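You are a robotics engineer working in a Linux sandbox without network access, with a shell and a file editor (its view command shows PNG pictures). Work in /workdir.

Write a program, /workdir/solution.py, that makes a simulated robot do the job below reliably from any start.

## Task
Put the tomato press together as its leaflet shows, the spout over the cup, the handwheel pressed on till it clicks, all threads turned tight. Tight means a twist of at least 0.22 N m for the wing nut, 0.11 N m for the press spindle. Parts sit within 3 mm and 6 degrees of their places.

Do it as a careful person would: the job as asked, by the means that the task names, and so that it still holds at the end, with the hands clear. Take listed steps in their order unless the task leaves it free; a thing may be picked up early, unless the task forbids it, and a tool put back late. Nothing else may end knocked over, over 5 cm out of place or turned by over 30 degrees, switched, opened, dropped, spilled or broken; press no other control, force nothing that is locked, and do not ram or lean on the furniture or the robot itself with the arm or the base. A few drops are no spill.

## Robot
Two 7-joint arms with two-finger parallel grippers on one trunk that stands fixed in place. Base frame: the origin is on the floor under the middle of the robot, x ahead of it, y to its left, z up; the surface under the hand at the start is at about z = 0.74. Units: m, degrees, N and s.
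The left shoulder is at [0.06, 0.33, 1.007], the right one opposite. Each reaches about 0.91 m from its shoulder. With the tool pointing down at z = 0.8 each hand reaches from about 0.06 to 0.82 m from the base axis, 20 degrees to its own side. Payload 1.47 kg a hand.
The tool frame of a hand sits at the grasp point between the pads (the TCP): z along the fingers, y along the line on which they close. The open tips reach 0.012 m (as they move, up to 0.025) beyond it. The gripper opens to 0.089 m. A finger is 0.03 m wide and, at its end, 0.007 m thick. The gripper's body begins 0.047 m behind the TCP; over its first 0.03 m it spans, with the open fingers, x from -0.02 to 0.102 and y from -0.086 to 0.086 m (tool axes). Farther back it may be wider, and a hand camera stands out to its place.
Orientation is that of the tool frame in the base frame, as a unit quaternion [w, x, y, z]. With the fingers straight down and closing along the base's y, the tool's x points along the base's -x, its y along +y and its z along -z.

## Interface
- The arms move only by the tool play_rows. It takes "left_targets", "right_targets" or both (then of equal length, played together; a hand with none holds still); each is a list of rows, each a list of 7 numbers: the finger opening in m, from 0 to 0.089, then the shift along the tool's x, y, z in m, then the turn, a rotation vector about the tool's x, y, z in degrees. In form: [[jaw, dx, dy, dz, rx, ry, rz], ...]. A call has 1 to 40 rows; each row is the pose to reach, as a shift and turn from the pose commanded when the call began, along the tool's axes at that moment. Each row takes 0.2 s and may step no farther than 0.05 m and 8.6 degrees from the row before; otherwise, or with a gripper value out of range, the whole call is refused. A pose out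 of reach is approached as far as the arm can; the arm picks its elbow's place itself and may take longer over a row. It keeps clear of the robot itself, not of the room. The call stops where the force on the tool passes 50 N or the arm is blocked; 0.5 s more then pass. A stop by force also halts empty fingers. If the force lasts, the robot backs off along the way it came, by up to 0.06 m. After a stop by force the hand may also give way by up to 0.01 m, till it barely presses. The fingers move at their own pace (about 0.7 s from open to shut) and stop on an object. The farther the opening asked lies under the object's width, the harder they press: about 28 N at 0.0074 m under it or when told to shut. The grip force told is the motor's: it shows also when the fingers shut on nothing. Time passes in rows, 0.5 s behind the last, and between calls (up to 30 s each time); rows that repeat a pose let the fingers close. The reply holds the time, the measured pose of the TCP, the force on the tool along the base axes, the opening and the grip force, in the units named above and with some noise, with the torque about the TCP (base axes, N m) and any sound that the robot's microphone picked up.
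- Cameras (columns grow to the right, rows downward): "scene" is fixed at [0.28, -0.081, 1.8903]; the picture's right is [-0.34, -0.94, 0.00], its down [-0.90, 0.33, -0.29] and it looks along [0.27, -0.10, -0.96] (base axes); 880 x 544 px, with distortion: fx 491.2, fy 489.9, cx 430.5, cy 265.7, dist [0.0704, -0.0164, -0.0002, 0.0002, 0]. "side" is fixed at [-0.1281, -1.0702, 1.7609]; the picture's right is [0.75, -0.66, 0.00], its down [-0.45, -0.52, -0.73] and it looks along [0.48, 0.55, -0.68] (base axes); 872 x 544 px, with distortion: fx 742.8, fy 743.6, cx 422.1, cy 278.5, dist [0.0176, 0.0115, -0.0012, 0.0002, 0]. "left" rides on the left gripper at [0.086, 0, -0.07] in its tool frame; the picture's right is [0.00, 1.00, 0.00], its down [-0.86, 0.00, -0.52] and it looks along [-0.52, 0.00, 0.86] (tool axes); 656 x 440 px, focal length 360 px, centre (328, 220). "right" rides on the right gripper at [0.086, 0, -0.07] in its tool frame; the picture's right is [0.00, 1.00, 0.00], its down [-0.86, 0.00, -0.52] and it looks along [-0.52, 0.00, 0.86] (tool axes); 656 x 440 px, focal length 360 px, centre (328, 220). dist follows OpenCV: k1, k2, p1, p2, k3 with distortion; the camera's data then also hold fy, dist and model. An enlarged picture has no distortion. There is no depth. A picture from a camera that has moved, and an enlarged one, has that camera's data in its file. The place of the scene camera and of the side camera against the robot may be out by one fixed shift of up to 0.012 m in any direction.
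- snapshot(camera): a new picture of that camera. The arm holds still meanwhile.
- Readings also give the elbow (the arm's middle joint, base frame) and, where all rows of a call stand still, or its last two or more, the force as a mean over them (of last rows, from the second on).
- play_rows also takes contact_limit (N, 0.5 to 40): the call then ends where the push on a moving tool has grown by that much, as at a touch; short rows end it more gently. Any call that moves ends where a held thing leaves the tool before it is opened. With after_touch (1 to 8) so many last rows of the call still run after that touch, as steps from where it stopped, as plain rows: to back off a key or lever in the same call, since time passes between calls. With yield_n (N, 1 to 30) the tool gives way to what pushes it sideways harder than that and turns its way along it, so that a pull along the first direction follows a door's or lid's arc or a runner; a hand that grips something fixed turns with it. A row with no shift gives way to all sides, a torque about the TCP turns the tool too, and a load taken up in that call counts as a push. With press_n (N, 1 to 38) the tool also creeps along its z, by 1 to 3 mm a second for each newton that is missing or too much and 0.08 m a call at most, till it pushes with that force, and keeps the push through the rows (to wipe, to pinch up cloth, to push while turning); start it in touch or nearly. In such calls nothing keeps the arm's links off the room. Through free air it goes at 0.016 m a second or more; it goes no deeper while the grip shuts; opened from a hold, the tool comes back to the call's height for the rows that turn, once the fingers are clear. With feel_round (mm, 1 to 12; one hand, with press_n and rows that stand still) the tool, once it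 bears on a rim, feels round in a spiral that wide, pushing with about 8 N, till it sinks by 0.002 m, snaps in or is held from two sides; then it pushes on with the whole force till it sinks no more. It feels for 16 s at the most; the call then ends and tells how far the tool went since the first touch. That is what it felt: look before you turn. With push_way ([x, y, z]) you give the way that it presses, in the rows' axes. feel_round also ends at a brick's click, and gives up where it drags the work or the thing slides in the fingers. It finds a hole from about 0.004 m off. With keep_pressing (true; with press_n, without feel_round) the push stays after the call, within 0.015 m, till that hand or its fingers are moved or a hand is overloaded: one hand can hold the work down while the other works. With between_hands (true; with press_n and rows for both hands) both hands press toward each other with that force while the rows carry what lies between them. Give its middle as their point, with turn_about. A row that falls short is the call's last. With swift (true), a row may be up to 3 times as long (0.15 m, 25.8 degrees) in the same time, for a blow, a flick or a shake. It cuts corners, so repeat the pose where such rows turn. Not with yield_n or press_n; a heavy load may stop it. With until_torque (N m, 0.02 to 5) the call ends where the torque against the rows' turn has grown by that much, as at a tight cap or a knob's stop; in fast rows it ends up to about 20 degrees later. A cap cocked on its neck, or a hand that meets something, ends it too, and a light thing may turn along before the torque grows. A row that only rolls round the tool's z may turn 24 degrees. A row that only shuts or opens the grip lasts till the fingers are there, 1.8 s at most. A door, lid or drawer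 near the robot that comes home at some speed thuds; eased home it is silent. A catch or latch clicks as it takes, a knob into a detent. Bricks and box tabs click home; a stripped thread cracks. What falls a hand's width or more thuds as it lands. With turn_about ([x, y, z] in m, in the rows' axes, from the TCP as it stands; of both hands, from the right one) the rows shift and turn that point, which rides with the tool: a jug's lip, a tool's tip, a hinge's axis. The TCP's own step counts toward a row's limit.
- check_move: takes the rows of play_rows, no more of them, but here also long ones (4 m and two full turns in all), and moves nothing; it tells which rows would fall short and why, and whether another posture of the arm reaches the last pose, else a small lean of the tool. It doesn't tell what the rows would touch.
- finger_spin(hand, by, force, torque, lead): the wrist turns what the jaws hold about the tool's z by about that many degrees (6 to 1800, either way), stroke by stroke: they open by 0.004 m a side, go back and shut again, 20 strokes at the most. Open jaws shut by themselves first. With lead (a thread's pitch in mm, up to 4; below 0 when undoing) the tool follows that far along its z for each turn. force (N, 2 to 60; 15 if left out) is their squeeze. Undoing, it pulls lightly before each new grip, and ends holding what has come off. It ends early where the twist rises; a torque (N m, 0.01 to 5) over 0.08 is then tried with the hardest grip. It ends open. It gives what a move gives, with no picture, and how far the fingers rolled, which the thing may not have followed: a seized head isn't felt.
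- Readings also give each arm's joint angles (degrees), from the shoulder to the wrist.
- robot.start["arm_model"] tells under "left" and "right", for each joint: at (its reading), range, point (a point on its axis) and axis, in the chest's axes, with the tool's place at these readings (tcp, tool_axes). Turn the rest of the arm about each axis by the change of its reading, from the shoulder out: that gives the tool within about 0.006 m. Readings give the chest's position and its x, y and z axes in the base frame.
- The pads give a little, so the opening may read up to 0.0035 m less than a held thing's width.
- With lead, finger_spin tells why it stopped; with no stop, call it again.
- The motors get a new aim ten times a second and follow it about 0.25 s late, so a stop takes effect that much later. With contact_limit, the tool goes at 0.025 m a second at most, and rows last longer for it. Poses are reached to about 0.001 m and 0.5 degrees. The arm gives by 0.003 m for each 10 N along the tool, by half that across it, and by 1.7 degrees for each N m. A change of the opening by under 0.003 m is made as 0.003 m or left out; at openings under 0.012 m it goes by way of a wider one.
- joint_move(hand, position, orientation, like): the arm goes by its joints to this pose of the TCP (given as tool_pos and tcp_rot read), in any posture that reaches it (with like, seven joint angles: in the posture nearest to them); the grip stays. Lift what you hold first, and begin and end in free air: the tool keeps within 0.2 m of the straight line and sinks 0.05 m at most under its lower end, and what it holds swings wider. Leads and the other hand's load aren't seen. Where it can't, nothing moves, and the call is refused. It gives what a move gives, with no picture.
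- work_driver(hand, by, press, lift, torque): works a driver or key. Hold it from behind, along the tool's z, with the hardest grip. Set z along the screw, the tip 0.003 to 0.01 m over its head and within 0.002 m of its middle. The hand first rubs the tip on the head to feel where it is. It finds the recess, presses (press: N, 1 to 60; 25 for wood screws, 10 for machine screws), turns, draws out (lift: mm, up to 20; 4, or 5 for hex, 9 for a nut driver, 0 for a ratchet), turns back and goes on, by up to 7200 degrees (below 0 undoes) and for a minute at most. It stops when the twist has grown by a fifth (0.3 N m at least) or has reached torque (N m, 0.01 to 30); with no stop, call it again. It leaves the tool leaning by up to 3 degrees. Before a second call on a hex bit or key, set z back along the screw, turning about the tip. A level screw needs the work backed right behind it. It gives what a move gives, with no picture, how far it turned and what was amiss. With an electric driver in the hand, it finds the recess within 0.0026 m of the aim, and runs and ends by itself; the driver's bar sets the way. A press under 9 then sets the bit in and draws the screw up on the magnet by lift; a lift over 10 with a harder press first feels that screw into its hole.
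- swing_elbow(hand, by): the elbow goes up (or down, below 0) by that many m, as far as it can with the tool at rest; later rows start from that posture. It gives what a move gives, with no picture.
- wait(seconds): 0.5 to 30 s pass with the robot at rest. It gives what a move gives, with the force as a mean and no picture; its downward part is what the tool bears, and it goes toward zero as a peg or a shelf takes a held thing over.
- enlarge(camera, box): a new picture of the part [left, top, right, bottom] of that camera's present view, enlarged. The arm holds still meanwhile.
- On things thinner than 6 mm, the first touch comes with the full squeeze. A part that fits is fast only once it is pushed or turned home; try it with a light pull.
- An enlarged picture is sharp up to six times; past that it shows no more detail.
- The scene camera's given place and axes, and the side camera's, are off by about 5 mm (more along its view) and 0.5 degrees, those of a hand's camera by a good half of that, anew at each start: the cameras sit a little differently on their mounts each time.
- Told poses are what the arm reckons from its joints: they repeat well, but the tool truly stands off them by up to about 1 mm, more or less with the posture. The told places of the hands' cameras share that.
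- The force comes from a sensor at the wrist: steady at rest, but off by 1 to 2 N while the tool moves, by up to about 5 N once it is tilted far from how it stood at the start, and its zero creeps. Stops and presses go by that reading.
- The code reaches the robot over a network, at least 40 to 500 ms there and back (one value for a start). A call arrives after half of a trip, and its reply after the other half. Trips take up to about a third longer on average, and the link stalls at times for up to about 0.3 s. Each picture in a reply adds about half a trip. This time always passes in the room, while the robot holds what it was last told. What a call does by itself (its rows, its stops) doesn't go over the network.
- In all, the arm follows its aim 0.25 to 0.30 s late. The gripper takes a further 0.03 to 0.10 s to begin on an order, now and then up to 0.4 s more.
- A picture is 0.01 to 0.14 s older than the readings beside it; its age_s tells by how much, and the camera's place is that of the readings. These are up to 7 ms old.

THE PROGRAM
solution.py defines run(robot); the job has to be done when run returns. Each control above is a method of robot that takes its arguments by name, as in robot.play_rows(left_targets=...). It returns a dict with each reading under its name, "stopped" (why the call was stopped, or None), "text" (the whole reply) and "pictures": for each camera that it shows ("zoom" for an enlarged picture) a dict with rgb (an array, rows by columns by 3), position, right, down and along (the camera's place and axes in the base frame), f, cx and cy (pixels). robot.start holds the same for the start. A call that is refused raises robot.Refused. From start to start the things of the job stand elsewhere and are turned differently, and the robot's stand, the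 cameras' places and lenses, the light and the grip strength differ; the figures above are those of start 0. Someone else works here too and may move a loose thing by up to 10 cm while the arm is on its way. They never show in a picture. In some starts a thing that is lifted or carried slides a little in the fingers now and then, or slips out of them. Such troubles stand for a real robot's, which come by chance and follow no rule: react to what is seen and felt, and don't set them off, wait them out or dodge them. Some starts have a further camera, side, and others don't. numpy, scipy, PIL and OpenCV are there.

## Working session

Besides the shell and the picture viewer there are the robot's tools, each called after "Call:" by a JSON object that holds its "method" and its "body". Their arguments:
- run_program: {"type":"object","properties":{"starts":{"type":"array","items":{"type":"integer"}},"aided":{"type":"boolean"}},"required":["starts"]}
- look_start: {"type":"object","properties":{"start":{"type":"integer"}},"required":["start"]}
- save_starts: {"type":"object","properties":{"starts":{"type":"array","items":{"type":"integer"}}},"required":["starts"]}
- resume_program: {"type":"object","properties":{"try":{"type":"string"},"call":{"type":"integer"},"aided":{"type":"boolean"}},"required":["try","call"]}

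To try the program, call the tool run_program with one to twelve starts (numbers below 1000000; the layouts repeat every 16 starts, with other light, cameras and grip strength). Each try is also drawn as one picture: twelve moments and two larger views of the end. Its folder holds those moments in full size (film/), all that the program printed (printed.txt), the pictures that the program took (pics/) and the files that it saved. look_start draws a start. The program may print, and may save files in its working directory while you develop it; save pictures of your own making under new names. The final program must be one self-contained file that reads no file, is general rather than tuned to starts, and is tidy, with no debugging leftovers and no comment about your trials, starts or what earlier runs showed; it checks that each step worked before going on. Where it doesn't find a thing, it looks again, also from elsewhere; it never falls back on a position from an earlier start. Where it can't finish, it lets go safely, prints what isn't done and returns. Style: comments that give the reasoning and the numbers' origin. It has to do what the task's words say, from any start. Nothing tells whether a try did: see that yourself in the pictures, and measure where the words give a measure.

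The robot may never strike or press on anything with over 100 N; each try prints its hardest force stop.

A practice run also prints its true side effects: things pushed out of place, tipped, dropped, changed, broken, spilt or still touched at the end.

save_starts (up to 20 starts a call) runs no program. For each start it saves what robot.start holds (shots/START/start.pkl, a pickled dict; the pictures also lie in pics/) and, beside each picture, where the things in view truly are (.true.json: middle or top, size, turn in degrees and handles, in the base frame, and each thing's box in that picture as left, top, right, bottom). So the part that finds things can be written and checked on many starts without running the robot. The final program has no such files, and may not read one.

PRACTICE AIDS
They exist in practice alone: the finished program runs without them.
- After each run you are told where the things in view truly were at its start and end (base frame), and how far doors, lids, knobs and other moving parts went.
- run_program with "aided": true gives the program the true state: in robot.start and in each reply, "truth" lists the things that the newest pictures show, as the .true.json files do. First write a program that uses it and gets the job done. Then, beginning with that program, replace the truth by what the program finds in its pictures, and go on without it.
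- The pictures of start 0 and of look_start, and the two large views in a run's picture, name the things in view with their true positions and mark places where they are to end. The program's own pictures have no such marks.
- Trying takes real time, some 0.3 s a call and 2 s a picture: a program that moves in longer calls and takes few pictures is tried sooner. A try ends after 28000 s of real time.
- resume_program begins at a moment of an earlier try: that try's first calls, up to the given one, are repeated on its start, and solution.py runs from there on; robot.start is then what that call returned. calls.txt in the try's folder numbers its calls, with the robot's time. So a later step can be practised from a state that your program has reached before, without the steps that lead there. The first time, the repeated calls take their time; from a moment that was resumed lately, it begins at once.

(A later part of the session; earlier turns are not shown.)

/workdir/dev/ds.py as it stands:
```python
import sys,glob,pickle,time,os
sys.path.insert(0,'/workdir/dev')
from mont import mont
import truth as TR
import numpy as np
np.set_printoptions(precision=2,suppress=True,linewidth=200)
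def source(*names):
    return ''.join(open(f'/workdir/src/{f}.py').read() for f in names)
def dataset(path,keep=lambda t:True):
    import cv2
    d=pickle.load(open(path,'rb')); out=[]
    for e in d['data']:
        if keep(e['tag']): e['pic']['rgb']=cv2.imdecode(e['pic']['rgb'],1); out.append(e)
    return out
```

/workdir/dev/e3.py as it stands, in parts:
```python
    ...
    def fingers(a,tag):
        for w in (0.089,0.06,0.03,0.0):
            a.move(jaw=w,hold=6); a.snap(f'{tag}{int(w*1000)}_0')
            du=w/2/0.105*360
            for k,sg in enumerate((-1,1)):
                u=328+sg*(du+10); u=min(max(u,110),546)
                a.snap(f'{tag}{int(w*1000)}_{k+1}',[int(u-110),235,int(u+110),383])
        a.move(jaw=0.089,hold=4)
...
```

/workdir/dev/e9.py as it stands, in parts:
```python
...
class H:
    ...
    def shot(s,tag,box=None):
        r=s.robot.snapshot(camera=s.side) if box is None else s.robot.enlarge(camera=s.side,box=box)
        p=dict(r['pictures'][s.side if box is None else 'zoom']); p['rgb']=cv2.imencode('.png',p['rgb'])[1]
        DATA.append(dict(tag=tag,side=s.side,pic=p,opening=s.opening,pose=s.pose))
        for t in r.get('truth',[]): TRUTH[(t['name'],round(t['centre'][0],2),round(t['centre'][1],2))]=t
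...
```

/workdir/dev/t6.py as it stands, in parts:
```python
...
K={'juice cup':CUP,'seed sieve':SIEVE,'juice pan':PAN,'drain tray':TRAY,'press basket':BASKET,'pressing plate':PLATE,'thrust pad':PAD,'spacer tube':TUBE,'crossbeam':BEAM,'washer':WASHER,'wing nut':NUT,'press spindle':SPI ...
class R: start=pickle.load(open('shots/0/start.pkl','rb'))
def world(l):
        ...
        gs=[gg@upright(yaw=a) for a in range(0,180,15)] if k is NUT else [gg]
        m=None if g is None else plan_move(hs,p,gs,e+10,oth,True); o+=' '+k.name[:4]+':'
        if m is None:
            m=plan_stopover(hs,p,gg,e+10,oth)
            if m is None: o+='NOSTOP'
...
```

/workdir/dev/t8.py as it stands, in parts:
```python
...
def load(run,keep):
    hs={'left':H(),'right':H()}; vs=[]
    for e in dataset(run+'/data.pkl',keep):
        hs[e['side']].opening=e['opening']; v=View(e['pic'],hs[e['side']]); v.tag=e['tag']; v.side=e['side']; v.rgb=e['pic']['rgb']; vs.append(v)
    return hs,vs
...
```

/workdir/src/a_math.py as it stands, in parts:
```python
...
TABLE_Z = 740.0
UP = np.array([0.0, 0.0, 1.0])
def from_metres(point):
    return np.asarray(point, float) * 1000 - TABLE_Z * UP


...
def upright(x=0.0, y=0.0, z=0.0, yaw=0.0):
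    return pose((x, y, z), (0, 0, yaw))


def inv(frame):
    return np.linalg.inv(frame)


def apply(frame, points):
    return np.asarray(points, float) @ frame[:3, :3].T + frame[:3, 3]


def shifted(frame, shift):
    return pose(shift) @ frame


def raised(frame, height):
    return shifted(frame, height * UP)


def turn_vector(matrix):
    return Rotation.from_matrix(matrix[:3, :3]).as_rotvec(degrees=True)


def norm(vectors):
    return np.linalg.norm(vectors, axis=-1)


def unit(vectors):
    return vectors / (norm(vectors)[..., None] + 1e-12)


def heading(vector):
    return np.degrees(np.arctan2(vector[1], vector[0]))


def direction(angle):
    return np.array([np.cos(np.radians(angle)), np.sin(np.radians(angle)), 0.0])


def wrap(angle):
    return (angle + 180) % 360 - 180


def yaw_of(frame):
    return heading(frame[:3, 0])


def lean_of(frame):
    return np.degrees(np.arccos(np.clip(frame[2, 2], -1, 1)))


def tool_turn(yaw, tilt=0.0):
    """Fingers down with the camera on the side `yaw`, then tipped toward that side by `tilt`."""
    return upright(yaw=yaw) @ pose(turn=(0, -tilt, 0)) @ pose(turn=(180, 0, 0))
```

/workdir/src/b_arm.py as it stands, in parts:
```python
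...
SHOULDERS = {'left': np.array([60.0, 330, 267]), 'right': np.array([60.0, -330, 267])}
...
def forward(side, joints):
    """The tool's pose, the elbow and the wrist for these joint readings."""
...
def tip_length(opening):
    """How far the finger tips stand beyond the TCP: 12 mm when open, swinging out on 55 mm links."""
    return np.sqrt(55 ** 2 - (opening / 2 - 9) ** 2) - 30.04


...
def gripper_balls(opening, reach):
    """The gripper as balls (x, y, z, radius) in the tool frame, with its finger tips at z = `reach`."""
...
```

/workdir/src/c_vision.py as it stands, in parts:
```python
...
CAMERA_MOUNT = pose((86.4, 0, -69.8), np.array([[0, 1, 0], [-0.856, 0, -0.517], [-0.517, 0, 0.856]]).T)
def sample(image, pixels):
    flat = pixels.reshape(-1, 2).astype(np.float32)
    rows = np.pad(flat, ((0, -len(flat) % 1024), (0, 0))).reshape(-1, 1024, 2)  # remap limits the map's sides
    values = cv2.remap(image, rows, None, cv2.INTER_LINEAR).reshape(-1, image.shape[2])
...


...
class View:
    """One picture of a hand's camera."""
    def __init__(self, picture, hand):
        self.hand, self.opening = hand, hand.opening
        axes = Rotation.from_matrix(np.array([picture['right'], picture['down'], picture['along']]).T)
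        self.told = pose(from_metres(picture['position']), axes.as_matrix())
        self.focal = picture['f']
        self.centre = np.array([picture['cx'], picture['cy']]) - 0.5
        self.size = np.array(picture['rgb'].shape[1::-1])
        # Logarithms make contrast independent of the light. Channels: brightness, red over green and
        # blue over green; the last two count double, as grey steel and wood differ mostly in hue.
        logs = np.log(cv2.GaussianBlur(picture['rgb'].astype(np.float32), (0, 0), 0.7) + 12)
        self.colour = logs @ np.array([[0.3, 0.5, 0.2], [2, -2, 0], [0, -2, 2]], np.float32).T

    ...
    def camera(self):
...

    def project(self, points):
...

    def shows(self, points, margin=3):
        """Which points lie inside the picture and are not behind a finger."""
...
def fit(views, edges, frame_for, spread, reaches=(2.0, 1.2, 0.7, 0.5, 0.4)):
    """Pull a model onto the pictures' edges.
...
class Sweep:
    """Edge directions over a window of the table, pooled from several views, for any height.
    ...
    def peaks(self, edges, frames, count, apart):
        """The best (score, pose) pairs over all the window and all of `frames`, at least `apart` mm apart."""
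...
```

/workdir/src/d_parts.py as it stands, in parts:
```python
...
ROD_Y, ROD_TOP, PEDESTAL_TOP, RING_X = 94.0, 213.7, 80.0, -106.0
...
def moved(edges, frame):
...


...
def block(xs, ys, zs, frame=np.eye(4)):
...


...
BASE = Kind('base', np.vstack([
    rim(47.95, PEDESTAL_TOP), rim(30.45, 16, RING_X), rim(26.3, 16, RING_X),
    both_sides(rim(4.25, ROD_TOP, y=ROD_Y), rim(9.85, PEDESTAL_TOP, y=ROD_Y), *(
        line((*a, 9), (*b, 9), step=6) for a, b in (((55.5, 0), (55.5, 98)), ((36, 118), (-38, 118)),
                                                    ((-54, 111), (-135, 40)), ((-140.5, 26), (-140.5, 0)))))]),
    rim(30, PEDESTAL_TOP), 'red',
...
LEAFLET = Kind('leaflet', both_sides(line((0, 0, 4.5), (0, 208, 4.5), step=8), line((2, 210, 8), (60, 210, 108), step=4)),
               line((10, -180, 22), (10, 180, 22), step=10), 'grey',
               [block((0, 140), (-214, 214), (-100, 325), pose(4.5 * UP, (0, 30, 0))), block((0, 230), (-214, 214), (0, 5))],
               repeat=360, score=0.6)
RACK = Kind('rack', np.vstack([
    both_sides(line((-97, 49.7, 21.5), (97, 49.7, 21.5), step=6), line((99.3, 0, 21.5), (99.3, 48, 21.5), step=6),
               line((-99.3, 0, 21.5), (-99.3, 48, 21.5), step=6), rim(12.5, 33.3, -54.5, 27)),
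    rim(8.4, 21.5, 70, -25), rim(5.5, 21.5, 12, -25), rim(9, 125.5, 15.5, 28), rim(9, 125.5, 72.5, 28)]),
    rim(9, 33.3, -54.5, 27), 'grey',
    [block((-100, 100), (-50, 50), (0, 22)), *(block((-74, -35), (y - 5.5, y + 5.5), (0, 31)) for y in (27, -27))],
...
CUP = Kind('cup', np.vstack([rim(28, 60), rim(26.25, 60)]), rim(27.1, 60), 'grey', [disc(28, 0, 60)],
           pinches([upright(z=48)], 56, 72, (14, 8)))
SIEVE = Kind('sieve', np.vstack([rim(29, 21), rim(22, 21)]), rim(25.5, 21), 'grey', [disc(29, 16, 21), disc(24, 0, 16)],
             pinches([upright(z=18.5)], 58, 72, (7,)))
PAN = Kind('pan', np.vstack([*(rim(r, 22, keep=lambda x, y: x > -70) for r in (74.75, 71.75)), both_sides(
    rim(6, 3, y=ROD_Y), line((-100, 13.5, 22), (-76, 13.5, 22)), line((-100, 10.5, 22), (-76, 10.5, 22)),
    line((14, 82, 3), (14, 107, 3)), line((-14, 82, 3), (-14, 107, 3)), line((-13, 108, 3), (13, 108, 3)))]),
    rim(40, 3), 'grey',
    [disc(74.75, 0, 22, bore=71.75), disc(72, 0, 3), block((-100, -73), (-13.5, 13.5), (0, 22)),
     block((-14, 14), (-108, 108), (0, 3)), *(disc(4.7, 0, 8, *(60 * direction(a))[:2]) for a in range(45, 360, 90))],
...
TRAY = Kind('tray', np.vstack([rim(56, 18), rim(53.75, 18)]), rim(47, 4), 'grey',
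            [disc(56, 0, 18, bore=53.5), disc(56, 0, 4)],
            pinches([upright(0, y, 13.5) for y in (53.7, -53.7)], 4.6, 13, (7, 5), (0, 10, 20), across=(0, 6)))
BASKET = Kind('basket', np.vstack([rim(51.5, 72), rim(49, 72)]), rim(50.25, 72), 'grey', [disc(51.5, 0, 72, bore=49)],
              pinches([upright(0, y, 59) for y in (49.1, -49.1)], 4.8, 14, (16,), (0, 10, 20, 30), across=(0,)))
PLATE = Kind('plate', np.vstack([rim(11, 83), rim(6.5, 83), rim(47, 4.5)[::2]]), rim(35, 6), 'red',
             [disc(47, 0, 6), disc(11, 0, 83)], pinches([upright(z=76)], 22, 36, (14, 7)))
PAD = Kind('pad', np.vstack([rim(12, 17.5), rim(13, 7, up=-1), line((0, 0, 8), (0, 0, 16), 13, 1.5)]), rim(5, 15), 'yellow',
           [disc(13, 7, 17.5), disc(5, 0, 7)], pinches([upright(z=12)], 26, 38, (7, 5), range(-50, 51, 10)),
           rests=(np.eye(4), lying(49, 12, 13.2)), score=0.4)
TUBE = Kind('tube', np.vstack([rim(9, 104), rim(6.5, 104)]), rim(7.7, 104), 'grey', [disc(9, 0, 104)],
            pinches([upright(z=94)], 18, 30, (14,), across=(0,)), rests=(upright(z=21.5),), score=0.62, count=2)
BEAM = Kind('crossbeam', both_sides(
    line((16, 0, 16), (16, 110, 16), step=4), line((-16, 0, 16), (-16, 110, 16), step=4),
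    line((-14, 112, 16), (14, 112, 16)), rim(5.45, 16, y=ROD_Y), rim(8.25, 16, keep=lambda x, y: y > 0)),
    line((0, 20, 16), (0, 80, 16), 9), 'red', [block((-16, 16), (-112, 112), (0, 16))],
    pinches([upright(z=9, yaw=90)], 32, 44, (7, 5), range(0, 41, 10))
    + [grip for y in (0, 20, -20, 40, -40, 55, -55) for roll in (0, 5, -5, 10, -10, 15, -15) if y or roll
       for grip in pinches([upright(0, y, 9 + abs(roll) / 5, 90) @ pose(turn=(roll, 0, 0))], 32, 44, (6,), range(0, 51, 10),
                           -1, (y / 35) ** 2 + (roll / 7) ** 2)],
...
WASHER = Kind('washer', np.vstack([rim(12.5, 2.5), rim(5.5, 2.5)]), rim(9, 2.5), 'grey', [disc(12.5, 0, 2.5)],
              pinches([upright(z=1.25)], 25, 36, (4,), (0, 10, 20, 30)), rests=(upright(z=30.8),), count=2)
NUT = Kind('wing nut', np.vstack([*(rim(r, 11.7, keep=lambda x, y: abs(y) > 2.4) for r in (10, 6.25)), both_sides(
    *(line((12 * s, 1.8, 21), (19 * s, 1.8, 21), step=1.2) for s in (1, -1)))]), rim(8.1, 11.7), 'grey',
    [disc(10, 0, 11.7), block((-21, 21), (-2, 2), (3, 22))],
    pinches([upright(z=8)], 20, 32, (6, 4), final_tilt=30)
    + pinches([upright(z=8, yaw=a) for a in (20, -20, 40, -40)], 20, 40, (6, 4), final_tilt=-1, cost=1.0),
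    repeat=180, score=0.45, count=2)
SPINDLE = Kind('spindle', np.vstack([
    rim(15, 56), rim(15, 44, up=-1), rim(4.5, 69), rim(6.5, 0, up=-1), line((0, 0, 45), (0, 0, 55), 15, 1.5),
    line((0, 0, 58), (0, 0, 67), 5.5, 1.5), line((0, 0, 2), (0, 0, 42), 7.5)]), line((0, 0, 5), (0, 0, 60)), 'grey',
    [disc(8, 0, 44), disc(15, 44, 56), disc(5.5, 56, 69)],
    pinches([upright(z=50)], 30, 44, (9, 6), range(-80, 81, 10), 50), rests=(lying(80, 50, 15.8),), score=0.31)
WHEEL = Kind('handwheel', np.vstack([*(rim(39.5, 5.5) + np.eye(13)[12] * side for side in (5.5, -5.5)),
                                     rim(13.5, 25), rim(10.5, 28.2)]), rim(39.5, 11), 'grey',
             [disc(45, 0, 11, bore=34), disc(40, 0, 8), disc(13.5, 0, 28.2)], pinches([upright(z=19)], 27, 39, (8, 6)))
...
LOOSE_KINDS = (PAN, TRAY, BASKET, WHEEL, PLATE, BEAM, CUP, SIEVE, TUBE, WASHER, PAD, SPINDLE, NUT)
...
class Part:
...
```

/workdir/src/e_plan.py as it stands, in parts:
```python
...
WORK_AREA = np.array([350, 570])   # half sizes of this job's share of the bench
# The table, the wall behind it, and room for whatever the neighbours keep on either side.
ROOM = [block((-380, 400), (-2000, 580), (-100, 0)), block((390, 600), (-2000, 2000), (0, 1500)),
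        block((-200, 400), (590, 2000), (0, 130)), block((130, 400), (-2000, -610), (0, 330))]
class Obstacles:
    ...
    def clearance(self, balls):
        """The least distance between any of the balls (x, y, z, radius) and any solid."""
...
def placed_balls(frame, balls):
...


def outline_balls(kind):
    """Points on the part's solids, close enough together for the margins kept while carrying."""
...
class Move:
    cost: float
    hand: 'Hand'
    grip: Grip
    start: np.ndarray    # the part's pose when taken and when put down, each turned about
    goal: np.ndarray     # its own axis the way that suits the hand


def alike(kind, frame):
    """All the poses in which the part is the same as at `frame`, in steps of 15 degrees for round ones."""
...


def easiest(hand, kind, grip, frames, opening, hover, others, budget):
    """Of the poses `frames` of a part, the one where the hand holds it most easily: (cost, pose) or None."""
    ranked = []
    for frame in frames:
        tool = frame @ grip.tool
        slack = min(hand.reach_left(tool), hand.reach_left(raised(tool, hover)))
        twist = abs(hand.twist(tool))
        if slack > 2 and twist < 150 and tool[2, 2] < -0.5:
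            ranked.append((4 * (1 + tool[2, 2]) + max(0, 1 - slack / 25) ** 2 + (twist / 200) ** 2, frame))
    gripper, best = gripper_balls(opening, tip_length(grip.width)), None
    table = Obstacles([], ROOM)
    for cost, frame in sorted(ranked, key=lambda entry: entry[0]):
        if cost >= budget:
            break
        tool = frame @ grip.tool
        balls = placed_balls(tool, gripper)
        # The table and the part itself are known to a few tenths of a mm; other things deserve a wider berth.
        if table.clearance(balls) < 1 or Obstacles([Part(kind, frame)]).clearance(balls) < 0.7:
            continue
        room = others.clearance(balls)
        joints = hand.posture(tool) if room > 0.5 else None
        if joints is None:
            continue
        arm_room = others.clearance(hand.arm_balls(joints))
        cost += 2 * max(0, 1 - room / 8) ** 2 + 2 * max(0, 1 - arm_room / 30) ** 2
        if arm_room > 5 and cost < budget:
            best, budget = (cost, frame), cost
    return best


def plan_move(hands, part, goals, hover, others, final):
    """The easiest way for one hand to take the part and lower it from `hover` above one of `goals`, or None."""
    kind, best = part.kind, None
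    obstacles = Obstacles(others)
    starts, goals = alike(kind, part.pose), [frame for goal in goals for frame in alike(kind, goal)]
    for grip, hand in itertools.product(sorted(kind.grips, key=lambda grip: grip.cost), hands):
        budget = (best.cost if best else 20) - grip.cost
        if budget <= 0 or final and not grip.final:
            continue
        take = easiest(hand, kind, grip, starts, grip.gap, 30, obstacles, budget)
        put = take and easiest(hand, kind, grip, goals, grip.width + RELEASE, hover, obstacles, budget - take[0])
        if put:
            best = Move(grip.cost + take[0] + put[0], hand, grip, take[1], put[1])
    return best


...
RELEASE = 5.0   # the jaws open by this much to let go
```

```bash
cd /workdir; export OMP_NUM_THREADS=1 OPENBLAS_NUM_THREADS=1
cat > src/f_hand.py <<'E'
# ---------------------------------------------------------------------------------------------
# One arm: its moves and its pictures.
# ---------------------------------------------------------------------------------------------
OPEN = 89.0
CLUTTER_TOP = 150.0   # over all that lies loose: a tube in the rack ends at 126


class Trouble(Exception):
    """Something did not go as planned; the message says what was seen or felt."""


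def between(start, end, pace):
    """Poses along a straight line, `pace` mm and 7.5 degrees apart at most (a row may turn by 8.6)."""
    step = inv(start) @ end
    count = int(np.ceil(max(norm(step[:3, 3]) / pace, norm(turn_vector(step)) / 7.5, 0.5)))
    return [start @ pose(step[:3, 3] * k / count, turn_vector(step) * k / count) for k in range(1, count + 1)]


def aimed_at(point, distance, turn, above_axis=0.0):
    """The tool pose with this orientation that has `point` in the picture's middle, or so many degrees over it."""
    ray = pose(turn=(above_axis, 0, 0))[:3, 2]
    return shifted(pose(turn=turn[:3, :3]), point - turn[:3, :3] @ apply(CAMERA_MOUNT, distance * ray))


class Hand:
    """One arm with its gripper and camera. Its poses are in the world frame."""

    def __init__(self, robot, side):
        self.robot, self.side = robot, side
        self.sign = 1 if side == 'left' else -1
        self.to_world = np.eye(4)       # from the frame that this arm's readings are in
        self.mount_error = np.eye(4)    # from the camera's true pose to its told one
        self.table_colour = np.zeros(3)
        self.jaws = OPEN                # the opening asked for
        self.load = np.zeros((0, 4))    # what it holds, as balls in the tool frame
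        picture = robot.start['pictures'][side]
        self.focal, self.size = picture['f'], np.array(picture['rgb'].shape[1::-1])
        self.read(robot.start)

    def read(self, reply):
        def reading(name):
            return np.array(reply[f'{self.side}_{name}'], float)

        self.told = pose(from_metres(reading('tool_pos')), Rotation.from_quat(np.roll(reading('tcp_rot'), -1)).as_matrix())
        self.joints, self.opening = reading('joint angles'), float(reading('width')) * 1000
        self.force, self.torque = reading('ft_force'), reading('ft_torque')
        self.reply = reply
        return reply.get('stopped')

    @property
    def pose(self):
        return self.to_world @ self.told

    @property
    def shoulder(self):
        return apply(self.to_world, SHOULDERS[self.side])

    @property
    def home(self):
        """Out to its own side, off the table and out of the other arm's way."""
        return self.to_world @ shifted(tool_turn(50 * self.sign), (250, 560 * self.sign, 360))

    def reach_left(self, tool):
        return reach_left(self.side, inv(self.to_world) @ tool)

    def posture(self, tool):
        return posture(self.side, inv(self.to_world) @ tool)

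    def bearing(self, point):
        return heading(point - self.shoulder)

    def twist(self, tool):
        """About what the last joint has to turn by; it ends at 175, where the camera faces the shoulder."""
        return wrap(heading(tool[:3, 1]) + 90 - self.bearing(tool[:3, 3]))

    def arm_balls(self, joints):
        return placed_balls(self.to_world, arm_balls(*forward(self.side, joints)))

    def balls(self):
        return np.vstack([gripper_balls(round(self.opening), round(tip_length(self.opening))), self.load])

    def within_reach(self, tool, slack=10):
        """The pose, drawn toward the shoulder till the arm has that much stretch left."""
        for _ in range(20):
            missing = slack - self.reach_left(tool)
            if missing > 0.1:
                tool = shifted(tool, -missing * direction(self.bearing(tool[:3, 3])))
        return tool

    def play(self, rows, **options):
        """Play rows of (shift, turn) along the tool's axes. Returns why the robot stopped, or None."""
        rows = [[self.jaws / 1000, *np.divide(row[:3], 1000), *row[3:]] for row in rows]
        return self.read(self.robot.play_rows(**{f'{self.side}_targets': np.array(rows).tolist()}, **options))

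    def move(self, *goals, pace=40, hold=0, **options):
        """Go straight from pose to pose, `pace` mm a row, and rest for `hold` rows.

        Rows count from the pose last commanded. Reckoning them from the measured pose instead takes
        out whatever the arm has sagged or stuck by."""
        poses = [step for a, b in zip((self.pose, *goals), goals) for step in between(a, b, pace)] + [goals[-1]] * hold
        for first in range(0, len(poses), 22):   # so a call turns by less than half a turn
            if first and norm((self.pose - poses[first - 1])[:3, 3]) > 9:
                raise Trouble(f'the {self.side} arm fell short of its path')
            steps = inv(self.pose) @ np.array(poses[first:first + 22])
            stopped = self.play([(*step[:3, 3], *turn_vector(step)) for step in steps], **options)
            if stopped:
                return stopped
        return None

    def go(self, *goals, **how):
        """A move through free air, where any stop is trouble."""
        stopped = self.move(*goals, **how)
        if stopped:
            raise Trouble(f'the {self.side} arm stopped: {stopped}')

    def settle(self, goal, pace=10):
        """Get to a pose nearby as exactly as the joints' friction lets it: to about 0.3 mm."""
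        for _ in range(3):
            self.go(goal, pace=pace, hold=2)
            miss = inv(goal) @ self.pose
            if norm(miss[:3, 3]) < 0.35 and norm(turn_vector(miss)) < 0.25:
                return
        if norm(miss[:3, 3]) > 2.5:
            raise Trouble(f'the {self.side} arm stays {norm(miss[:3, 3]):.0f} mm off its aim')

    def set_jaws(self, opening):
        self.jaws = float(np.clip(opening, 0, OPEN))
        return self.move(self.pose, hold=1)

    def swing_to(self, goal):
        """Go by the joints, into the posture that the plans assume."""
        told, joints = inv(self.to_world) @ goal, self.posture(goal)
        self.read(self.robot.joint_move(
            hand=self.side, position=((told[:3, 3] + TABLE_Z * UP) / 1000).tolist(), like=joints.tolist(),
            orientation=np.roll(Rotation.from_matrix(told[:3, :3]).as_quat(), 1).tolist()))

    def arc(self, start, end, pace):
        """Poses from one to the other that circle the shoulder and keep the last joint off its end."""
        def polar(tool):
            offset = tool[:3, 3] - self.shoulder
            local = upright(yaw=-heading(offset)) @ tool
            swing = unit(np.cross(-UP, local[:3, 2])) * (180 - lean_of(local))
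            return np.array([heading(offset), norm(offset[:2]), offset[2], yaw_of(pose(turn=-swing) @ local), *swing])

        a, b = polar(start), polar(end)
        change = b - a
        length = np.hypot(np.radians(change[0]) * max(a[1], b[1]), norm(change[1:3]))
        count = int(np.ceil(max(length / pace, (abs(change[0] + change[3]) + norm(change[4:])) / 7, 0.5)))
        return [pose(self.shoulder) @ upright(yaw=p[0]) @ pose((p[1], 0, p[2]), p[4:]) @ tool_turn(p[3])
                for p in np.linspace(a, b, count + 1)[1:]]

    def travel(self, goal, obstacles):
        """Up, across and down to `goal`, at the lowest height that passes everything by 25 mm."""
        start, balls, pace = self.pose, self.balls(), 30 if len(self.load) else 38
        ends = [placed_balls(tool, balls) for tool in (start, goal)]
        floor = max(start[2, 3], goal[2, 3])
        if norm((goal - start)[:2, 3]) > 100:
            # Things may have been moved since they were seen, so long ways lead over all of them.
            floor = max(floor, *(CLUTTER_TOP + tool[2, 3] - end[:, 2].min() for tool, end in zip((start, goal), ends)))
        slack = min(10, self.reach_left(start), self.reach_left(goal))
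        paths = []
        for height in np.arange(floor, floor + 300, 25):
            corners = [start, *(raised(tool, height - tool[2, 3]) for tool in (start, goal)), goal]
            path = [self.within_reach(tool, slack) for a, b in zip(corners, corners[1:]) if not np.allclose(a, b)
                    for tool in self.arc(a, b, pace)]
            lack = 0.0
            for tool in path:
                # Straight over either end the way is as free as the end itself, however tight that is.
                here = placed_balls(tool, balls)
                margin = min(25, *(norm((here - end)[:, :2]).max() - 3 for end in ends))
                if margin > 0:
                    joints = self.posture(tool)
                    here = here if joints is None else np.vstack([here, self.arm_balls(joints)])
                    lack = max(lack, margin / 2 + max(margin - 12.5, 0) - obstacles.clearance(here))
            paths.append((lack, path))
            if not lack:
                break
        lack, path = min(paths, key=lambda entry: entry[0])
        if lack > 20:
            raise Trouble(f'there is no free way for the {self.side} arm')
        self.go(*path, goal, hold=1)
        log(f'  travel {self.side} {goal[:3, 3].round()} top {max(t[2, 3] for t in [goal] + path):.0f} lack {lack:.0f} miss {(self.pose - goal)[:3, 3].round(1)} slack {self.reach_left(goal):.0f} dq {None if self.posture(goal) is None else (self.joints - self.posture(goal)).round().astype(int)}')  #DBG

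    def picture(self, box=None):
        if box is None:
            return View(self.robot.snapshot(camera=self.side)['pictures'][self.side], self)
        return View(self.robot.enlarge(camera=self.side, box=[int(edge) for edge in box])['pictures']['zoom'], self)

    def close_up(self, points, margin):
        """An enlarged picture of these points and `margin` mm round them; past 6 times it gains nothing."""
        local = apply(inv(self.pose @ CAMERA_MOUNT), points)
        depth = np.maximum(local[:, 2:], 20)
        low, high = (np.clip((local[:, :2] + side * margin) / depth * self.focal + self.size / 2, 0, self.size)
                     for side in (-1, 1))
        low, high = low.min(0), high.max(0)
        size = self.size * np.clip(((high - low) / self.size).max(), 1 / 6, 1)
        corner = np.clip((low + high - size) / 2, 0, self.size - size)
        return self.picture([*corner, *(corner + size)])

    def quarters(self):
        """The whole view in four enlarged pictures, which overlap so that no rim is lost on a seam."""
        size = 0.54 * self.size
        corners = np.array([(0, 0), (1, 0), (0, 1), (1, 1)]) * (self.size - size)
        return [self.picture([*corner, *(corner + size)]) for corner in corners]


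E
cat > src/g_find.py <<'E'
# ---------------------------------------------------------------------------------------------
# What is where on the bench.
# ---------------------------------------------------------------------------------------------
def paint_of(views, kind, frame):
    """'red', 'yellow', 'grey' or 'wood', from the hue of the part's faces against that of the table.

    Measured so, red paint lies over 0.8 in the red channel, the yellow pad under -1.2 in the blue
    one, and steel, white and black have about 0.85 more blue than red; the limits lie halfway."""
    points = apply(frame, kind.face[:, :3])
    hues = np.vstack([sample(view.colour, view.project(points))[view.shows(points)] - view.hand.table_colour
                      for view in views])
    if not len(hues):
        return None
    _, red, blue = np.median(hues, 0)
    return 'red' if red > 0.55 and blue > -0.8 else 'yellow' if blue < -0.7 else 'grey' if blue - red > 0.3 else 'wood'


def fit_resting(views, kind, frame, reaches):
    """Measure a part that keeps its height and its lean: (pose, share)."""
    middle = apply(frame, kind.middle)
    about_middle = shifted(frame, -middle)
    turns = kind.repeat or lean_of(frame) > 5
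    return fit(views, kind.edges, lambda x: upright(*(middle + (x[0], x[1], 0)), x[2] if turns else 0) @ about_middle,
               (5, 5, 8), reaches)


def turned_rests(kind, rest):
    """The rest pose at all yaws that differ, in steps that move the part's far points by about 3 mm."""
    span = 360 if lean_of(rest) > 5 else kind.repeat or 1
    return [upright(yaw=yaw) @ rest for yaw in np.arange(0, span, min(10, np.degrees(3 / kind.radius)))]


class Bench:
    """The things seen so far, and the ways to find them with the hands' cameras."""

    def __init__(self, robot):
        self.hands = [Hand(robot, side) for side in ('left', 'right')]
        self.parts = []

    def others(self, part):
        return [other for other in self.parts if other is not part]

    def obstacles(self, but=None):
        return Obstacles(self.others(but), ROOM)

    def park(self, hand):
        if norm((hand.pose - hand.home)[:3, 3]) > 20:
            hand.travel(hand.home, self.obstacles())

    def make_room_for(self, hand):
        for other in self.hands:
            if other is not hand:
                self.park(other)

    def find_base(self):
        """Find the base in a wide picture; its frame becomes the world frame."""
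        # The wrists may start at the end of their range. They unwind high enough to clear the rods
        # and the leaflet even if the joints' way sinks by the 50 mm that it may.
        for hand in self.hands:
            hand.go(raised(hand.pose, max(0, 350 - hand.pose[2, 3])))
        for hand in self.hands:
            hand.swing_to(hand.home)
        unknown = Obstacles([], [block((280, 2000), (-2000, 2000), (0, 290))])
        for (x, y), hand in itertools.product(((600, 100), (480, 250)), self.hands):
            hand.travel(hand.within_reach(aimed_at((x, y * hand.sign, 500), 0, tool_turn(0, 35))), unknown)
            view = hand.picture()
            hand.table_colour = np.median(view.colour[::4, ::4], (0, 1))
            sweep = Sweep([view], (x, 0), np.array([350, 500]), 3)
            for score, frame in sweep.peaks(BASE.edges[::2], turned_rests(BASE, np.eye(4))[::2], 3, 60):
                frame, share = fit_resting([view], BASE, frame, (6, 4, 3, 2))
                log('base?', score, share, frame[:3, 3], yaw_of(frame), paint_of([view], BASE, frame))  #DBG
                if score > BASE.score and paint_of([view], BASE, frame) == BASE.paint:
                    for each in self.hands:
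                        each.to_world = inv(frame)
                    self.parts = [Part(BASE, np.eye(4), mounted=True)]
                    return
            hand.travel(hand.home, unknown)
        raise Trouble('the base of the press is nowhere to be seen')

    def calibrate(self, hand):
        """Measure the base from six sides. That tells where it is in this arm's readings, and how the
        camera really sits on the gripper; the fits of rod and hole leave about 1 mm for all errors."""
        self.make_room_for(hand)
        target, views = np.array([-20, 0, 100.0]), []
        bearing = hand.bearing(target)
        for yaw, tilt, side in ((0, 0, 0), (-80, 25, 0), (-40, 40, 30), (0, 50, 0), (40, 40, -30), (80, 25, 0)):
            turn = upright(yaw=side) @ pose(turn=(0, -tilt, 0)) @ tool_turn(yaw - side)
            for more_tilt in range(0, 61, 5):
                tool = aimed_at(target, 340, upright(yaw=bearing) @ pose(turn=(0, -more_tilt, 0)) @ turn)
                if hand.reach_left(tool) > 10:
                    break
            hand.travel(hand.within_reach(raised(tool, max(0, 260 - tool[2, 3]))), self.obstacles())
            hand.go(hand.pose, hold=1)
            views.append(hand.close_up(BASE.edges[:, :3], 5))

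        def base_for(x):
            hand.mount_error = pose(x[4:7], x[7:])
            return upright(*x[:4])

        frame, share = fit(views, BASE.edges, base_for, (5, 5, 2, 1, 3, 3, 3, 0.3, 0.3, 0.3),
                           (7, 7, 5, 4, 3, 2, 1.2, 0.7, 0.5, 0.4))
        log('calibrated', hand.side, share, frame[:3, 3], yaw_of(frame), hand.mount_error[:3, 3], turn_vector(hand.mount_error))  #DBG
        hand.to_world = inv(frame) @ hand.to_world
        return share > 0.3

    def overview(self, hand, shift):
        """Pictures straight down from 450 mm over this hand's half of the work area."""
        self.make_room_for(hand)
        views = []
        for x, y in ((-190, 120), (110, 120), (110, 380), (-190, 380)):
            tool = aimed_at((x + shift[0], y * hand.sign + shift[1], 450), 0, tool_turn(0, 31))
            hand.travel(hand.within_reach(tool), self.obstacles())
            hand.go(hand.pose, hold=1)
            views += hand.quarters()
        hand.table_colour = np.median([view.colour[::8, ::8] for view in views], (0, 1, 2))
        return views

    def sighting(self, sweep, views, kind, frames, others):
        """The best place in a sweep for a part of this kind that none of `others` takes up, or None."""
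        taken = Obstacles(others)
        for score, frame in sweep.peaks(kind.edges[::2], frames, 6, max(12, kind.radius / 3)):
            if score < kind.score:
                break
            middle = apply(frame, kind.middle)
            foot = max(2, apply(frame, outline_balls(kind)[:, :3])[:, 2].min() + 2)
            near = [view for view in views if view.shows(apply(frame, kind.face[:, :3])).any()]
            log(f'    {kind.name} score {score:.2f} at {middle.round()} free {taken.clearance(np.array([[*middle[:2], foot, 0]])):.0f}', near and paint_of(near, kind, frame))  #DBG
            if near and taken.clearance(np.array([[*middle[:2], foot, 0]])) > 0 and paint_of(near, kind, frame) == kind.paint:
                return fit_resting(near, kind, frame, (2.5, 1.5, 1))[0]
        return None

    def survey(self, shift=(0, 0), calibrate=False):
        """Find all that is not mounted yet, afresh."""
        views = []
        for hand in self.hands:
            if calibrate and not (self.calibrate(hand) or self.calibrate(hand)):
                raise Trouble(f'the {hand.side} camera does not make out the base')
            views += self.overview(hand, shift)
        self.parts = [part for part in self.parts if part.mounted]
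        fine, coarse = (Sweep(views, (0, 0), WORK_AREA + 20, cell) for cell in (1.25, 2.5))
        for kind in (LEAFLET, RACK, *LOOSE_KINDS):
            for rest in kind.rests:
                while sum(part.kind is kind for part in self.parts) < kind.count:
                    sweep = coarse if kind.radius > 80 else fine
                    frame = self.sighting(sweep, views, kind, turned_rests(kind, rest), self.parts)
                    if frame is None:
                        break
                    self.parts.append(Part(kind, frame, mounted=kind is LEAFLET))
        log('survey', [(p.kind.name, p.middle[:2].round().tolist(), round(yaw_of(p.pose))) for p in self.parts])  #DBG

    def view_from(self, hand, point, distance, turn):
        """Bring the camera about `distance` from a point, which then lies in the part of the picture
        that the fingers leave free."""
        obstacles, tool = self.obstacles(), aimed_at(point, distance, turn, 8)
        hand.jaws = OPEN
        balls = gripper_balls(OPEN, tip_length(OPEN))
        for rise in range(0, 300, 15):
            goal = hand.within_reach(raised(tool, rise))
            joints = hand.posture(goal)
            if joints is not None and obstacles.clearance(np.vstack([placed_balls(goal, balls), hand.arm_balls(joints)])) > 25:
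                break
        hand.travel(goal, obstacles)
        hand.go(hand.pose, hold=1)

    def look_again(self, hand, part, turn):
        """Measure a loose part from close by. If it is not where it was, search as far round as someone
        may have moved it, 100 mm. Returns the share of its edges that the picture bears out."""
        kind = part.kind
        for around in (20, 130, 20):
            self.view_from(hand, part.middle, max(175, 2.2 * (kind.radius + around)), turn if around < 100
                           else tool_turn(hand.bearing(part.middle), 20))
            if around < 100:
                views = [hand.close_up(apply(part.pose, kind.edges[:, :3]), around)]
                level = shifted(part.pose, -part.pose[:3, 3] * (1, 1, 0))
                frames = [upright(yaw=yaw) @ level for yaw in ((-6, -3, 0, 3, 6) if kind.repeat else (0,))]
            else:
                views, frames = hand.quarters(), [frame for rest in kind.rests for frame in turned_rests(kind, rest)]
            half = around + kind.radius + norm((part.middle - part.pose[:3, 3])[:2]) + 5
            sweep = Sweep(views, part.pose[:3, 3], half, 2.0 if kind.radius > 80 else 1.0)
            frame = self.sighting(sweep, views, kind, frames, self.others(part))
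            if frame is not None:
                log(f'  seen {kind.name} moved by {(apply(frame, kind.middle) - part.middle).round(1)}')  #DBG
                part.pose = frame
                if around < 100:
                    part.pose, share = fit_resting(views, kind, frame, (1, 0.6, 0.4))
                    log(f'  share {share:.2f} camera off {(views[0].told @ inv(CAMERA_MOUNT) - hand.told)[:3, 3].round(2)}')  #DBG
                    shot(views[0], kind, part.pose, 'look')  #DBG
                    return share
            elif around > 100:
                break
        raise Trouble(f'the {kind.name} is not where it was')


E
cat > src/h_job.py <<'E'
# ---------------------------------------------------------------------------------------------
# The job.
# ---------------------------------------------------------------------------------------------
@dataclass
class Step:
    kind: Kind
    place: tuple      # where the part's origin ends
    entry: float      # how far over that place it first meets what takes it
    push: float       # the force that counts as a touch: more would turn the part in an off-centre grip
    drop: float = 0   # it is let go this much higher, where the fingers would otherwise touch down first


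# The leaflet's order. Heights follow from the parts' sizes, stacked on the pedestal or the base plate.
STEPS = (
    Step(CUP, (RING_X, 0, 10), 6, 4), Step(SIEVE, (RING_X, 0, 54), 6, 3),
    Step(PAN, (0, 0, 80), ROD_TOP - 80, 2), Step(TRAY, (0, 0, 83), 5, 2), Step(BASKET, (0, 0, 87), 14, 2),
    Step(PLATE, (0, 0, 87), 72, 4), Step(PAD, (0, 0, 163), 7, 6),
    *(Step(TUBE, (0, y, 83), ROD_TOP - 83, 6) for y in (ROD_Y, -ROD_Y)),
    Step(BEAM, (0, 0, 187), ROD_TOP - 187, 4),
    *(Step(WASHER, (0, y, 203), ROD_TOP - 203, 3, 5) for y in (ROD_Y, -ROD_Y)),
    *(Step(NUT, (0, y, 209), ROD_TOP - 209, 5) for y in (ROD_Y, -ROD_Y)),
    Step(SPINDLE, (0, 0, 198), 5, 5), Step(WHEEL, (0, 0, 236.5), 13, 5))
# Where to try next when a part lands on the rim of its mate: two rings, no wider apart than the fits' play.
PROBES = [np.zeros(3)] + [radius * direction(angle) for radius, count in ((1.2, 6), (2.4, 10))
                          for angle in np.arange(count) * 360 / count]


class Job(Bench):
    def __init__(self, robot):
        super().__init__(robot)
        self.held = None   # the pose of the part in the hand, in the tool frame

    def take(self, move, part):
        """Grip and lift a part that has just been measured."""
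        hand, grip, kind = move.hand, move.grip, part.kind
        part.pose = move.start
        hand.set_jaws(grip.gap)
        hand.travel(raised(part.pose @ grip.tool, LIFT), self.obstacles())
        hand.go(hand.pose, hold=1)
        # A last look from just above, where the camera's own errors count least.
        view = hand.close_up(apply(part.pose, kind.edges[:, :3]), 5)
        frame, share = fit_resting([view], kind, part.pose, (2, 1.2, 0.7, 0.4))
        log(f'  low look share {share:.2f} shift {(frame - part.pose)[:3, 3].round(1)}')  #DBG
        shot(view, kind, frame, 'low')  #DBG
        if share < 0.2 or norm((frame - part.pose)[:3, 3]) > 3:
            raise Trouble(f'the {kind.name} is no longer where it was')
        part.pose, tool = frame, frame @ grip.tool
        hand.settle(raised(tool, LIFT))
        if hand.move(raised(tool, 2), pace=3, contact_limit=4):
            raise Trouble(f'the fingers met something on their way to the {kind.name}')
        hand.settle(tool)
        miss = (inv(tool) @ hand.pose)[:3, 3] * (1, 0, 1)   # along y the jaws draw the part to their middle
        hand.set_jaws(grip.width - 8)                       # 7.4 mm under the width gives the full squeeze
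        log(f'  gripped {hand.opening:.1f} (want {grip.width}) miss {miss.round(1)} force {hand.force.round(1)}')  #DBG
        if not grip.width - 4 < hand.opening < grip.width + 3:
            raise Trouble(f'the jaws closed to {hand.opening:.0f} mm on the {kind.name}')
        # The pads also set the part square to themselves.
        self.held = pose(-miss) @ inv(grip.tool)
        self.held = about_pads(hand, pose(turn=(np.degrees(np.arcsin(self.held[1, 2])) * np.sign(self.held[2, 2]), 0, 0))) @ self.held
        hand.load = placed_balls(self.held, outline_balls(kind))
        hand.go(raised(tool, LIFT), pace=5)
        self.measure_held(hand, part)

    def measure_held(self, hand, part):
        """See how the part sits in the fingers. It can slide down and swing, but hardly shift sideways."""
        kind, before = part.kind, self.held
        hand.go(hand.pose, hold=1)
        view = hand.close_up(apply(hand.pose @ before, kind.edges[:, :3]), 6)
        frame, share = fit([view], kind.edges, lambda x: raised(hand.pose @ about_pads(hand, pose(x[:3], x[3:6])) @ before, x[6]),
                           (0.4, 0.3, 0.4, 3, 4, 2, 2), (4, 3, 2, 1.2, 0.7, 0.4))
        self.held = inv(hand.pose) @ frame
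        change = inv(about_pads(hand, np.eye(4))) @ self.held @ inv(before)  #DBG
        log(f'  held share {share:.2f} shift {(self.held - before)[:3, 3].round(1)} turn {turn_vector(change).round(1)} width {hand.opening:.1f} F {hand.force.round(1)}')  #DBG
        shot(view, kind, frame, 'held')  #DBG
        hand.load = placed_balls(self.held, outline_balls(kind))
        part.pose = frame

    def carry(self, hand, part, goal):
        hand.travel(goal @ inv(self.held), self.obstacles(part))
        self.measure_held(hand, part)

    def height_over(self, hand, goal):
        return (hand.pose @ self.held - goal)[2, 3]

    def let_go(self, hand, part):
        part.pose = hand.pose @ self.held
        hand.load, self.held = hand.load[:0], None
        hand.set_jaws(hand.opening + RELEASE)
        hand.go(raised(hand.pose, LIFT), pace=8)

    def set_down(self, hand, part, spot):
        self.carry(hand, part, raised(spot, LIFT))
        hand.go(raised(spot, 12) @ inv(self.held), pace=8)
        hand.move(raised(spot, -4) @ inv(self.held), pace=1.5, contact_limit=2)
        log(f'  set down at {self.height_over(hand, spot):.1f}')  #DBG
        self.let_go(hand, part)

    def insert(self, hand, part, step, goal):
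        """Lower the held part onto its mate and down to its seat."""
        self.carry(hand, part, raised(goal, step.entry + 10))

        def tool(height, offset):
            return shifted(goal, offset + height * UP) @ inv(self.held)

        inside = max(step.entry - 5, step.drop)
        for offset in PROBES:
            hand.settle(tool(step.entry + 3, offset))
            stopped = hand.move(tool(inside, offset), pace=1.2, contact_limit=step.push)
            log(f'  probe {offset[:2].round(1)} -> {self.height_over(hand, goal):.1f} of {step.entry:.1f} F {hand.force.round(1)} {stopped}')  #DBG
            if self.height_over(hand, goal) < inside + 1.5:
                break
        else:
            raise Trouble(f'the {part.kind.name} does not go onto its place')
        if inside > step.drop + 10:
            stopped = hand.move(tool(step.drop + 8, offset), pace=5, contact_limit=2 * step.push)
            log(f'  slide -> {self.height_over(hand, goal):.1f} F {hand.force.round(1)} {stopped}')  #DBG
        if not step.drop:
            stopped = hand.move(tool(-4, offset), pace=1.2, contact_limit=step.push)
            log(f'  seat -> {(hand.pose @ self.held - goal)[:3, 3].round(1)} F {hand.force.round(1)} {stopped}')  #DBG
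        if self.height_over(hand, goal) > step.drop + 3:
            raise Trouble(f'the {part.kind.name} stops {self.height_over(hand, goal):.0f} mm over its seat')

    def fetch(self, part, plan):
        """Take a part the way that `plan()` says, planning anew whenever the part turns out to have moved."""
        move = plan()
        for _ in range(4):
            if move is None:
                raise Trouble(f'neither hand finds a way to take the {part.kind.name}')
            log(f' plan {part.kind.name} {move.hand.side} cost {move.cost:.1f} tilt {180 - lean_of(move.start @ move.grip.tool):.0f}/{180 - lean_of(move.goal @ move.grip.tool):.0f} at {move.grip.tool[:3, 3].round()} goal {move.goal[:3, 3].round()}')  #DBG
            self.make_room_for(move.hand)
            part.pose = move.start
            self.look_again(move.hand, part, move.start @ move.grip.tool)
            change = inv(move.start) @ part.pose
            if norm(change[:3, 3]) < 4 and norm(turn_vector(change)) < 10:
                move.start = part.pose
                self.take(move, part)
                return move
            move = plan()
        raise Trouble(f'the {part.kind.name} does not stay where it was seen')

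    def stage(self, part, goals, hover):
        """Put a part where it can be mounted from, unless it lies well already."""
        others = self.others(part)
        if plan_move(self.hands, part, goals, hover, others) is None:
            move = self.fetch(part, lambda: plan_stopover(self.hands, part, goals, hover, others))
            self.set_down(move.hand, part, move.goal)

    def loose(self, kind):
        return [part for part in self.parts if part.kind is kind and not part.mounted]

    def mount(self, step):
        kind, goal = step.kind, upright(*step.place)
        if kind is PAN:
            # The beam lies close behind the base, where the mounted pan would be in the gripper's way.
            self.stage(self.loose(BEAM)[0], [upright(z=187)], 37)
        goals = [goal @ upright(yaw=yaw) for yaw in (range(0, 180, 15) if kind is NUT else (0,))]
        goals, hover = [raised(goal, step.drop) for goal in goals], step.entry - step.drop + 10
        part = min(self.loose(kind), key=lambda part: abs(part.middle[1] - step.place[1]))
        self.stage(part, goals, hover)
        move = self.fetch(part, lambda: plan_move(self.hands, part, goals, hover, self.others(part)))
        goal = raised(move.goal, -step.drop)
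        self.insert(move.hand, part, step, goal)
        if kind in (NUT, SPINDLE, WHEEL): raise Trouble('dev stop')  #DBG
        self.let_go(move.hand, part)
        part.pose, part.mounted = goal, True
        self.view_from(move.hand, part.middle, max(175, 2.5 * kind.radius), tool_turn(move.hand.bearing(part.middle), 20))
        view = move.hand.close_up(apply(goal, kind.edges[:, :3]), 8)
        part.pose, share = fit_resting([view], kind, goal, (3, 2, 1.2, 0.7, 0.4))
        log(f' mounted {kind.name} share {share:.2f} off {(part.pose - goal)[:3, 3].round(1)}')  #DBG
        shot(view, kind, part.pose, 'done')  #DBG


def about_pads(hand, motion):
    """A motion about the middle of the pads' grip, 8 mm behind the tips, in the tool frame."""
    centre = upright(z=tip_length(hand.opening) - 8)
    return centre @ motion @ inv(centre)


E
python3 - <<'E'
s=open('src/e_plan.py').read()
i=s.index("def plan_move")
s=s[:i]+'''def ways_to_take(hands, part, obstacles, final):
    """The easiest moves without a goal for each grip and hand, the easiest first."""
    kind, moves = part.kind, []
    starts = alike(kind, part.pose)
    for grip, hand in itertools.product(sorted(kind.grips, key=lambda grip: grip.cost), hands):
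        # Ways far worse than the best can still be the only ones that suit the goal, but there is a limit.
        budget = min([move.cost + 6 for move in moves] + [20]) - grip.cost
        take = (grip.final or not final) and easiest(hand, kind, grip, starts, grip.gap, LIFT, obstacles, budget)
        if take:
            moves.append(Move(grip.cost + take[0], hand, grip, take[1]))
    return sorted(moves, key=lambda move: move.cost)


def completed(takes, kind, goals, hover, obstacles):
    """The easiest of `takes` that can also lower the part from `hover` above one of `goals`, or None."""
    best, goals = None, [frame for goal in goals for frame in alike(kind, goal)]
    for take in takes:
        budget = (best.cost if best else 25) - take.cost
        put = budget > 0 and easiest(take.hand, kind, take.grip, goals, take.grip.width + RELEASE, hover, obstacles, budget)
        if put:
            best = Move(take.cost + put[0], take.hand, take.grip, take.start, put[1])
    return best


def plan_move(hands, part, goals, hover, others):
    """The easiest way for one hand to take the part and mount it, or None."""
    obstacles = Obstacles(others)
    return completed(ways_to_take(hands, part, obstacles, True), part.kind, goals, hover, obstacles)


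def plan_stopover(hands, part, goals, hover, others):
    """A move to a free spot of the table from where the part can be mounted, or None.

    It serves to change hands, or to trade a cramped or far-reaching grip for a proper one."""
    kind, rest = part.kind, part.kind.rests[0]
    obstacles, outline = Obstacles(others), outline_balls(kind)
    takes = ways_to_take(hands, part, obstacles, False)
    spots, best = [], None
    for x, y, frame in itertools.product(range(-320, -60, 30), range(-450, 451, 30), turned_rests(kind, rest, 45)):
        spot = shifted(frame, (x, y, 0))
        balls = placed_balls(spot, outline)
        room = obstacles.clearance(balls * (1, 1, 0, 1) + (0, 0, 5, 0))
        if room > 15 and (abs(balls[:, :2]) < WORK_AREA).all():
            spots.append((max(0, 60 - room) / 20 + np.hypot(x + 220, y) / 200, spot))
    for cost, spot in sorted(spots, key=lambda entry: entry[0])[:60]:
        there = completed(takes, kind, [spot], LIFT, obstacles)
        onward = there and plan_move(hands, Part(kind, spot), goals, hover, others)
        if onward:
            there.cost += cost + onward.cost
            best = there if best is None or there.cost < best.cost else best
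        if best and best.cost < takes[0].cost + cost + 4:
            break
    return best


'''
s=s.replace("    goal: np.ndarray     # its own","    goal: np.ndarray = None   # its own").replace("    start: np.ndarray    # the part's","    start: np.ndarray         # the part's")
s=s.replace("# The table, the wall","LIFT = 35.0      # this much higher, the fingers are clear of the part in any grip\nRELEASE = 5.0    # the jaws open by this much to let go\n# The table, the wall")
s=s.replace("def easiest(",'''def turned_rests(kind, rest, step=None):
    """The rest pose at all yaws that differ; by default in steps that move the part's far points by 3 mm."""
    span = 360 if lean_of(rest) > 5 else kind.repeat or 1
    return [upright(yaw=yaw) @ rest for yaw in np.arange(0, span, step or min(10, np.degrees(3 / kind.radius)))]


def easiest(''')
open('src/e_plan.py','w').write(s)
s=open('src/g_find.py').read()
i=s.index("def turned_rests"); j=s.index("class Bench")
open('src/g_find.py','w').write(s[:i]+s[j:])
def sub(f,a,b):
    s=open(f).read(); assert a in s,(f,a); open(f,'w').write(s.replace(a,b))
sub('src/d_parts.py',"for roll in (0, 5, -5, 10, -10, 15, -15) if y or roll","for roll in range(-20, 21, 5) if y or roll")
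sub('src/d_parts.py',"9 + abs(roll) / 5, 90)","9 + abs(roll) / 2.6, 90)")
sub('src/d_parts.py',"32, 44, (6,), range(0, 51, 10)","32, 44, (6, 4.5), range(0, 51, 10)")
sub('src/c_vision.py',"        self.focal = picture['f']\n","        self.focal = picture['f']\n        self.rgb = picture['rgb']  #DBG\n")
sub('dev/t6.py',"e+10,oth,True)","e+10,oth)")
sub('dev/t6.py',"plan_stopover(hs,p,gg,","plan_stopover(hs,p,gs,")
sub('dev/t6.py',"class R: start=","log=lambda *a:0\nclass R: start=")
E
python3 dev/t6.py 7 13  > /tmp/a.txt & python3 dev/t6.py 12 3  > /tmp/b.txt; wait; cat /tmp/a.txt /tmp/b.txt
```

```text
7: cup:l0.0/t0 siev:l0.6/t0 cros:l10.2/t41[y-59 r-9]> pan:l0.0/t0 tray:l1.6/t0 bask:l0.0/t0 plat:r0.3/t9 pad:r0.7/t9 tube:r1.8/t30 tube:r0.4/t9 cros:l1.1/t9 wash:r3.0/t20 wash:r1.2/t0 wing:r3.5/t20 wing:r2.2/t0 spin:r3.3/t40 hand:r3.7/t30
13: cup:l0.0/t0 siev:l0.6/t0 cros:r9.3/t41[y-43 r10]> pan:l0.0/t0 tray:l1.6/t0 bask:l0.0/t0 plat:r4.0/t39 pad:r1.0/t9 tube:r1.8/t30 tube:r0.4/t9 cros:l1.0/t9 wash:r3.0/t20 wash:r1.2/t0 wing:r3.4/t19 wing:r2.2/t0 spin:l3.5/t40 hand:l2.2/t9
12: cup:l0.0/t0 siev:l0.6/t0 cros:l5.3/t14[y-23 r-9]> pan:l0.0/t0 tray:l1.6/t0 bask:l0.0/t0 plat:l0.9/t20 pad:r3.1/t8 tube:l1.1/t20 tube:r1.0/t20 cros:l0.3/t0 wash:l2.4/t9 wash:l2.3/t9 wing:r2.4/t0>l2.1/t0 wing:r2.5/t9 spin:r3.4/t40 hand:r3.8/t30
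3: cup:l0.0/t0 siev:r0.6/t0 cros:l7.1/t41[y-23 r-9]> pan:l0.2/t0 tray:l1.7/t0 bask:r0.0/t0 plat:r0.3/t9 pad:r0.5/t0 tube:r1.0/t20 tube:r0.2/t0 cros:r0.2/t0 wash:r2.3/t9 wash:r1.2/t0 wing:r2.6/t9 wing:r2.3/t0 spin:r3.5/t40 hand:r3.7/t30
```

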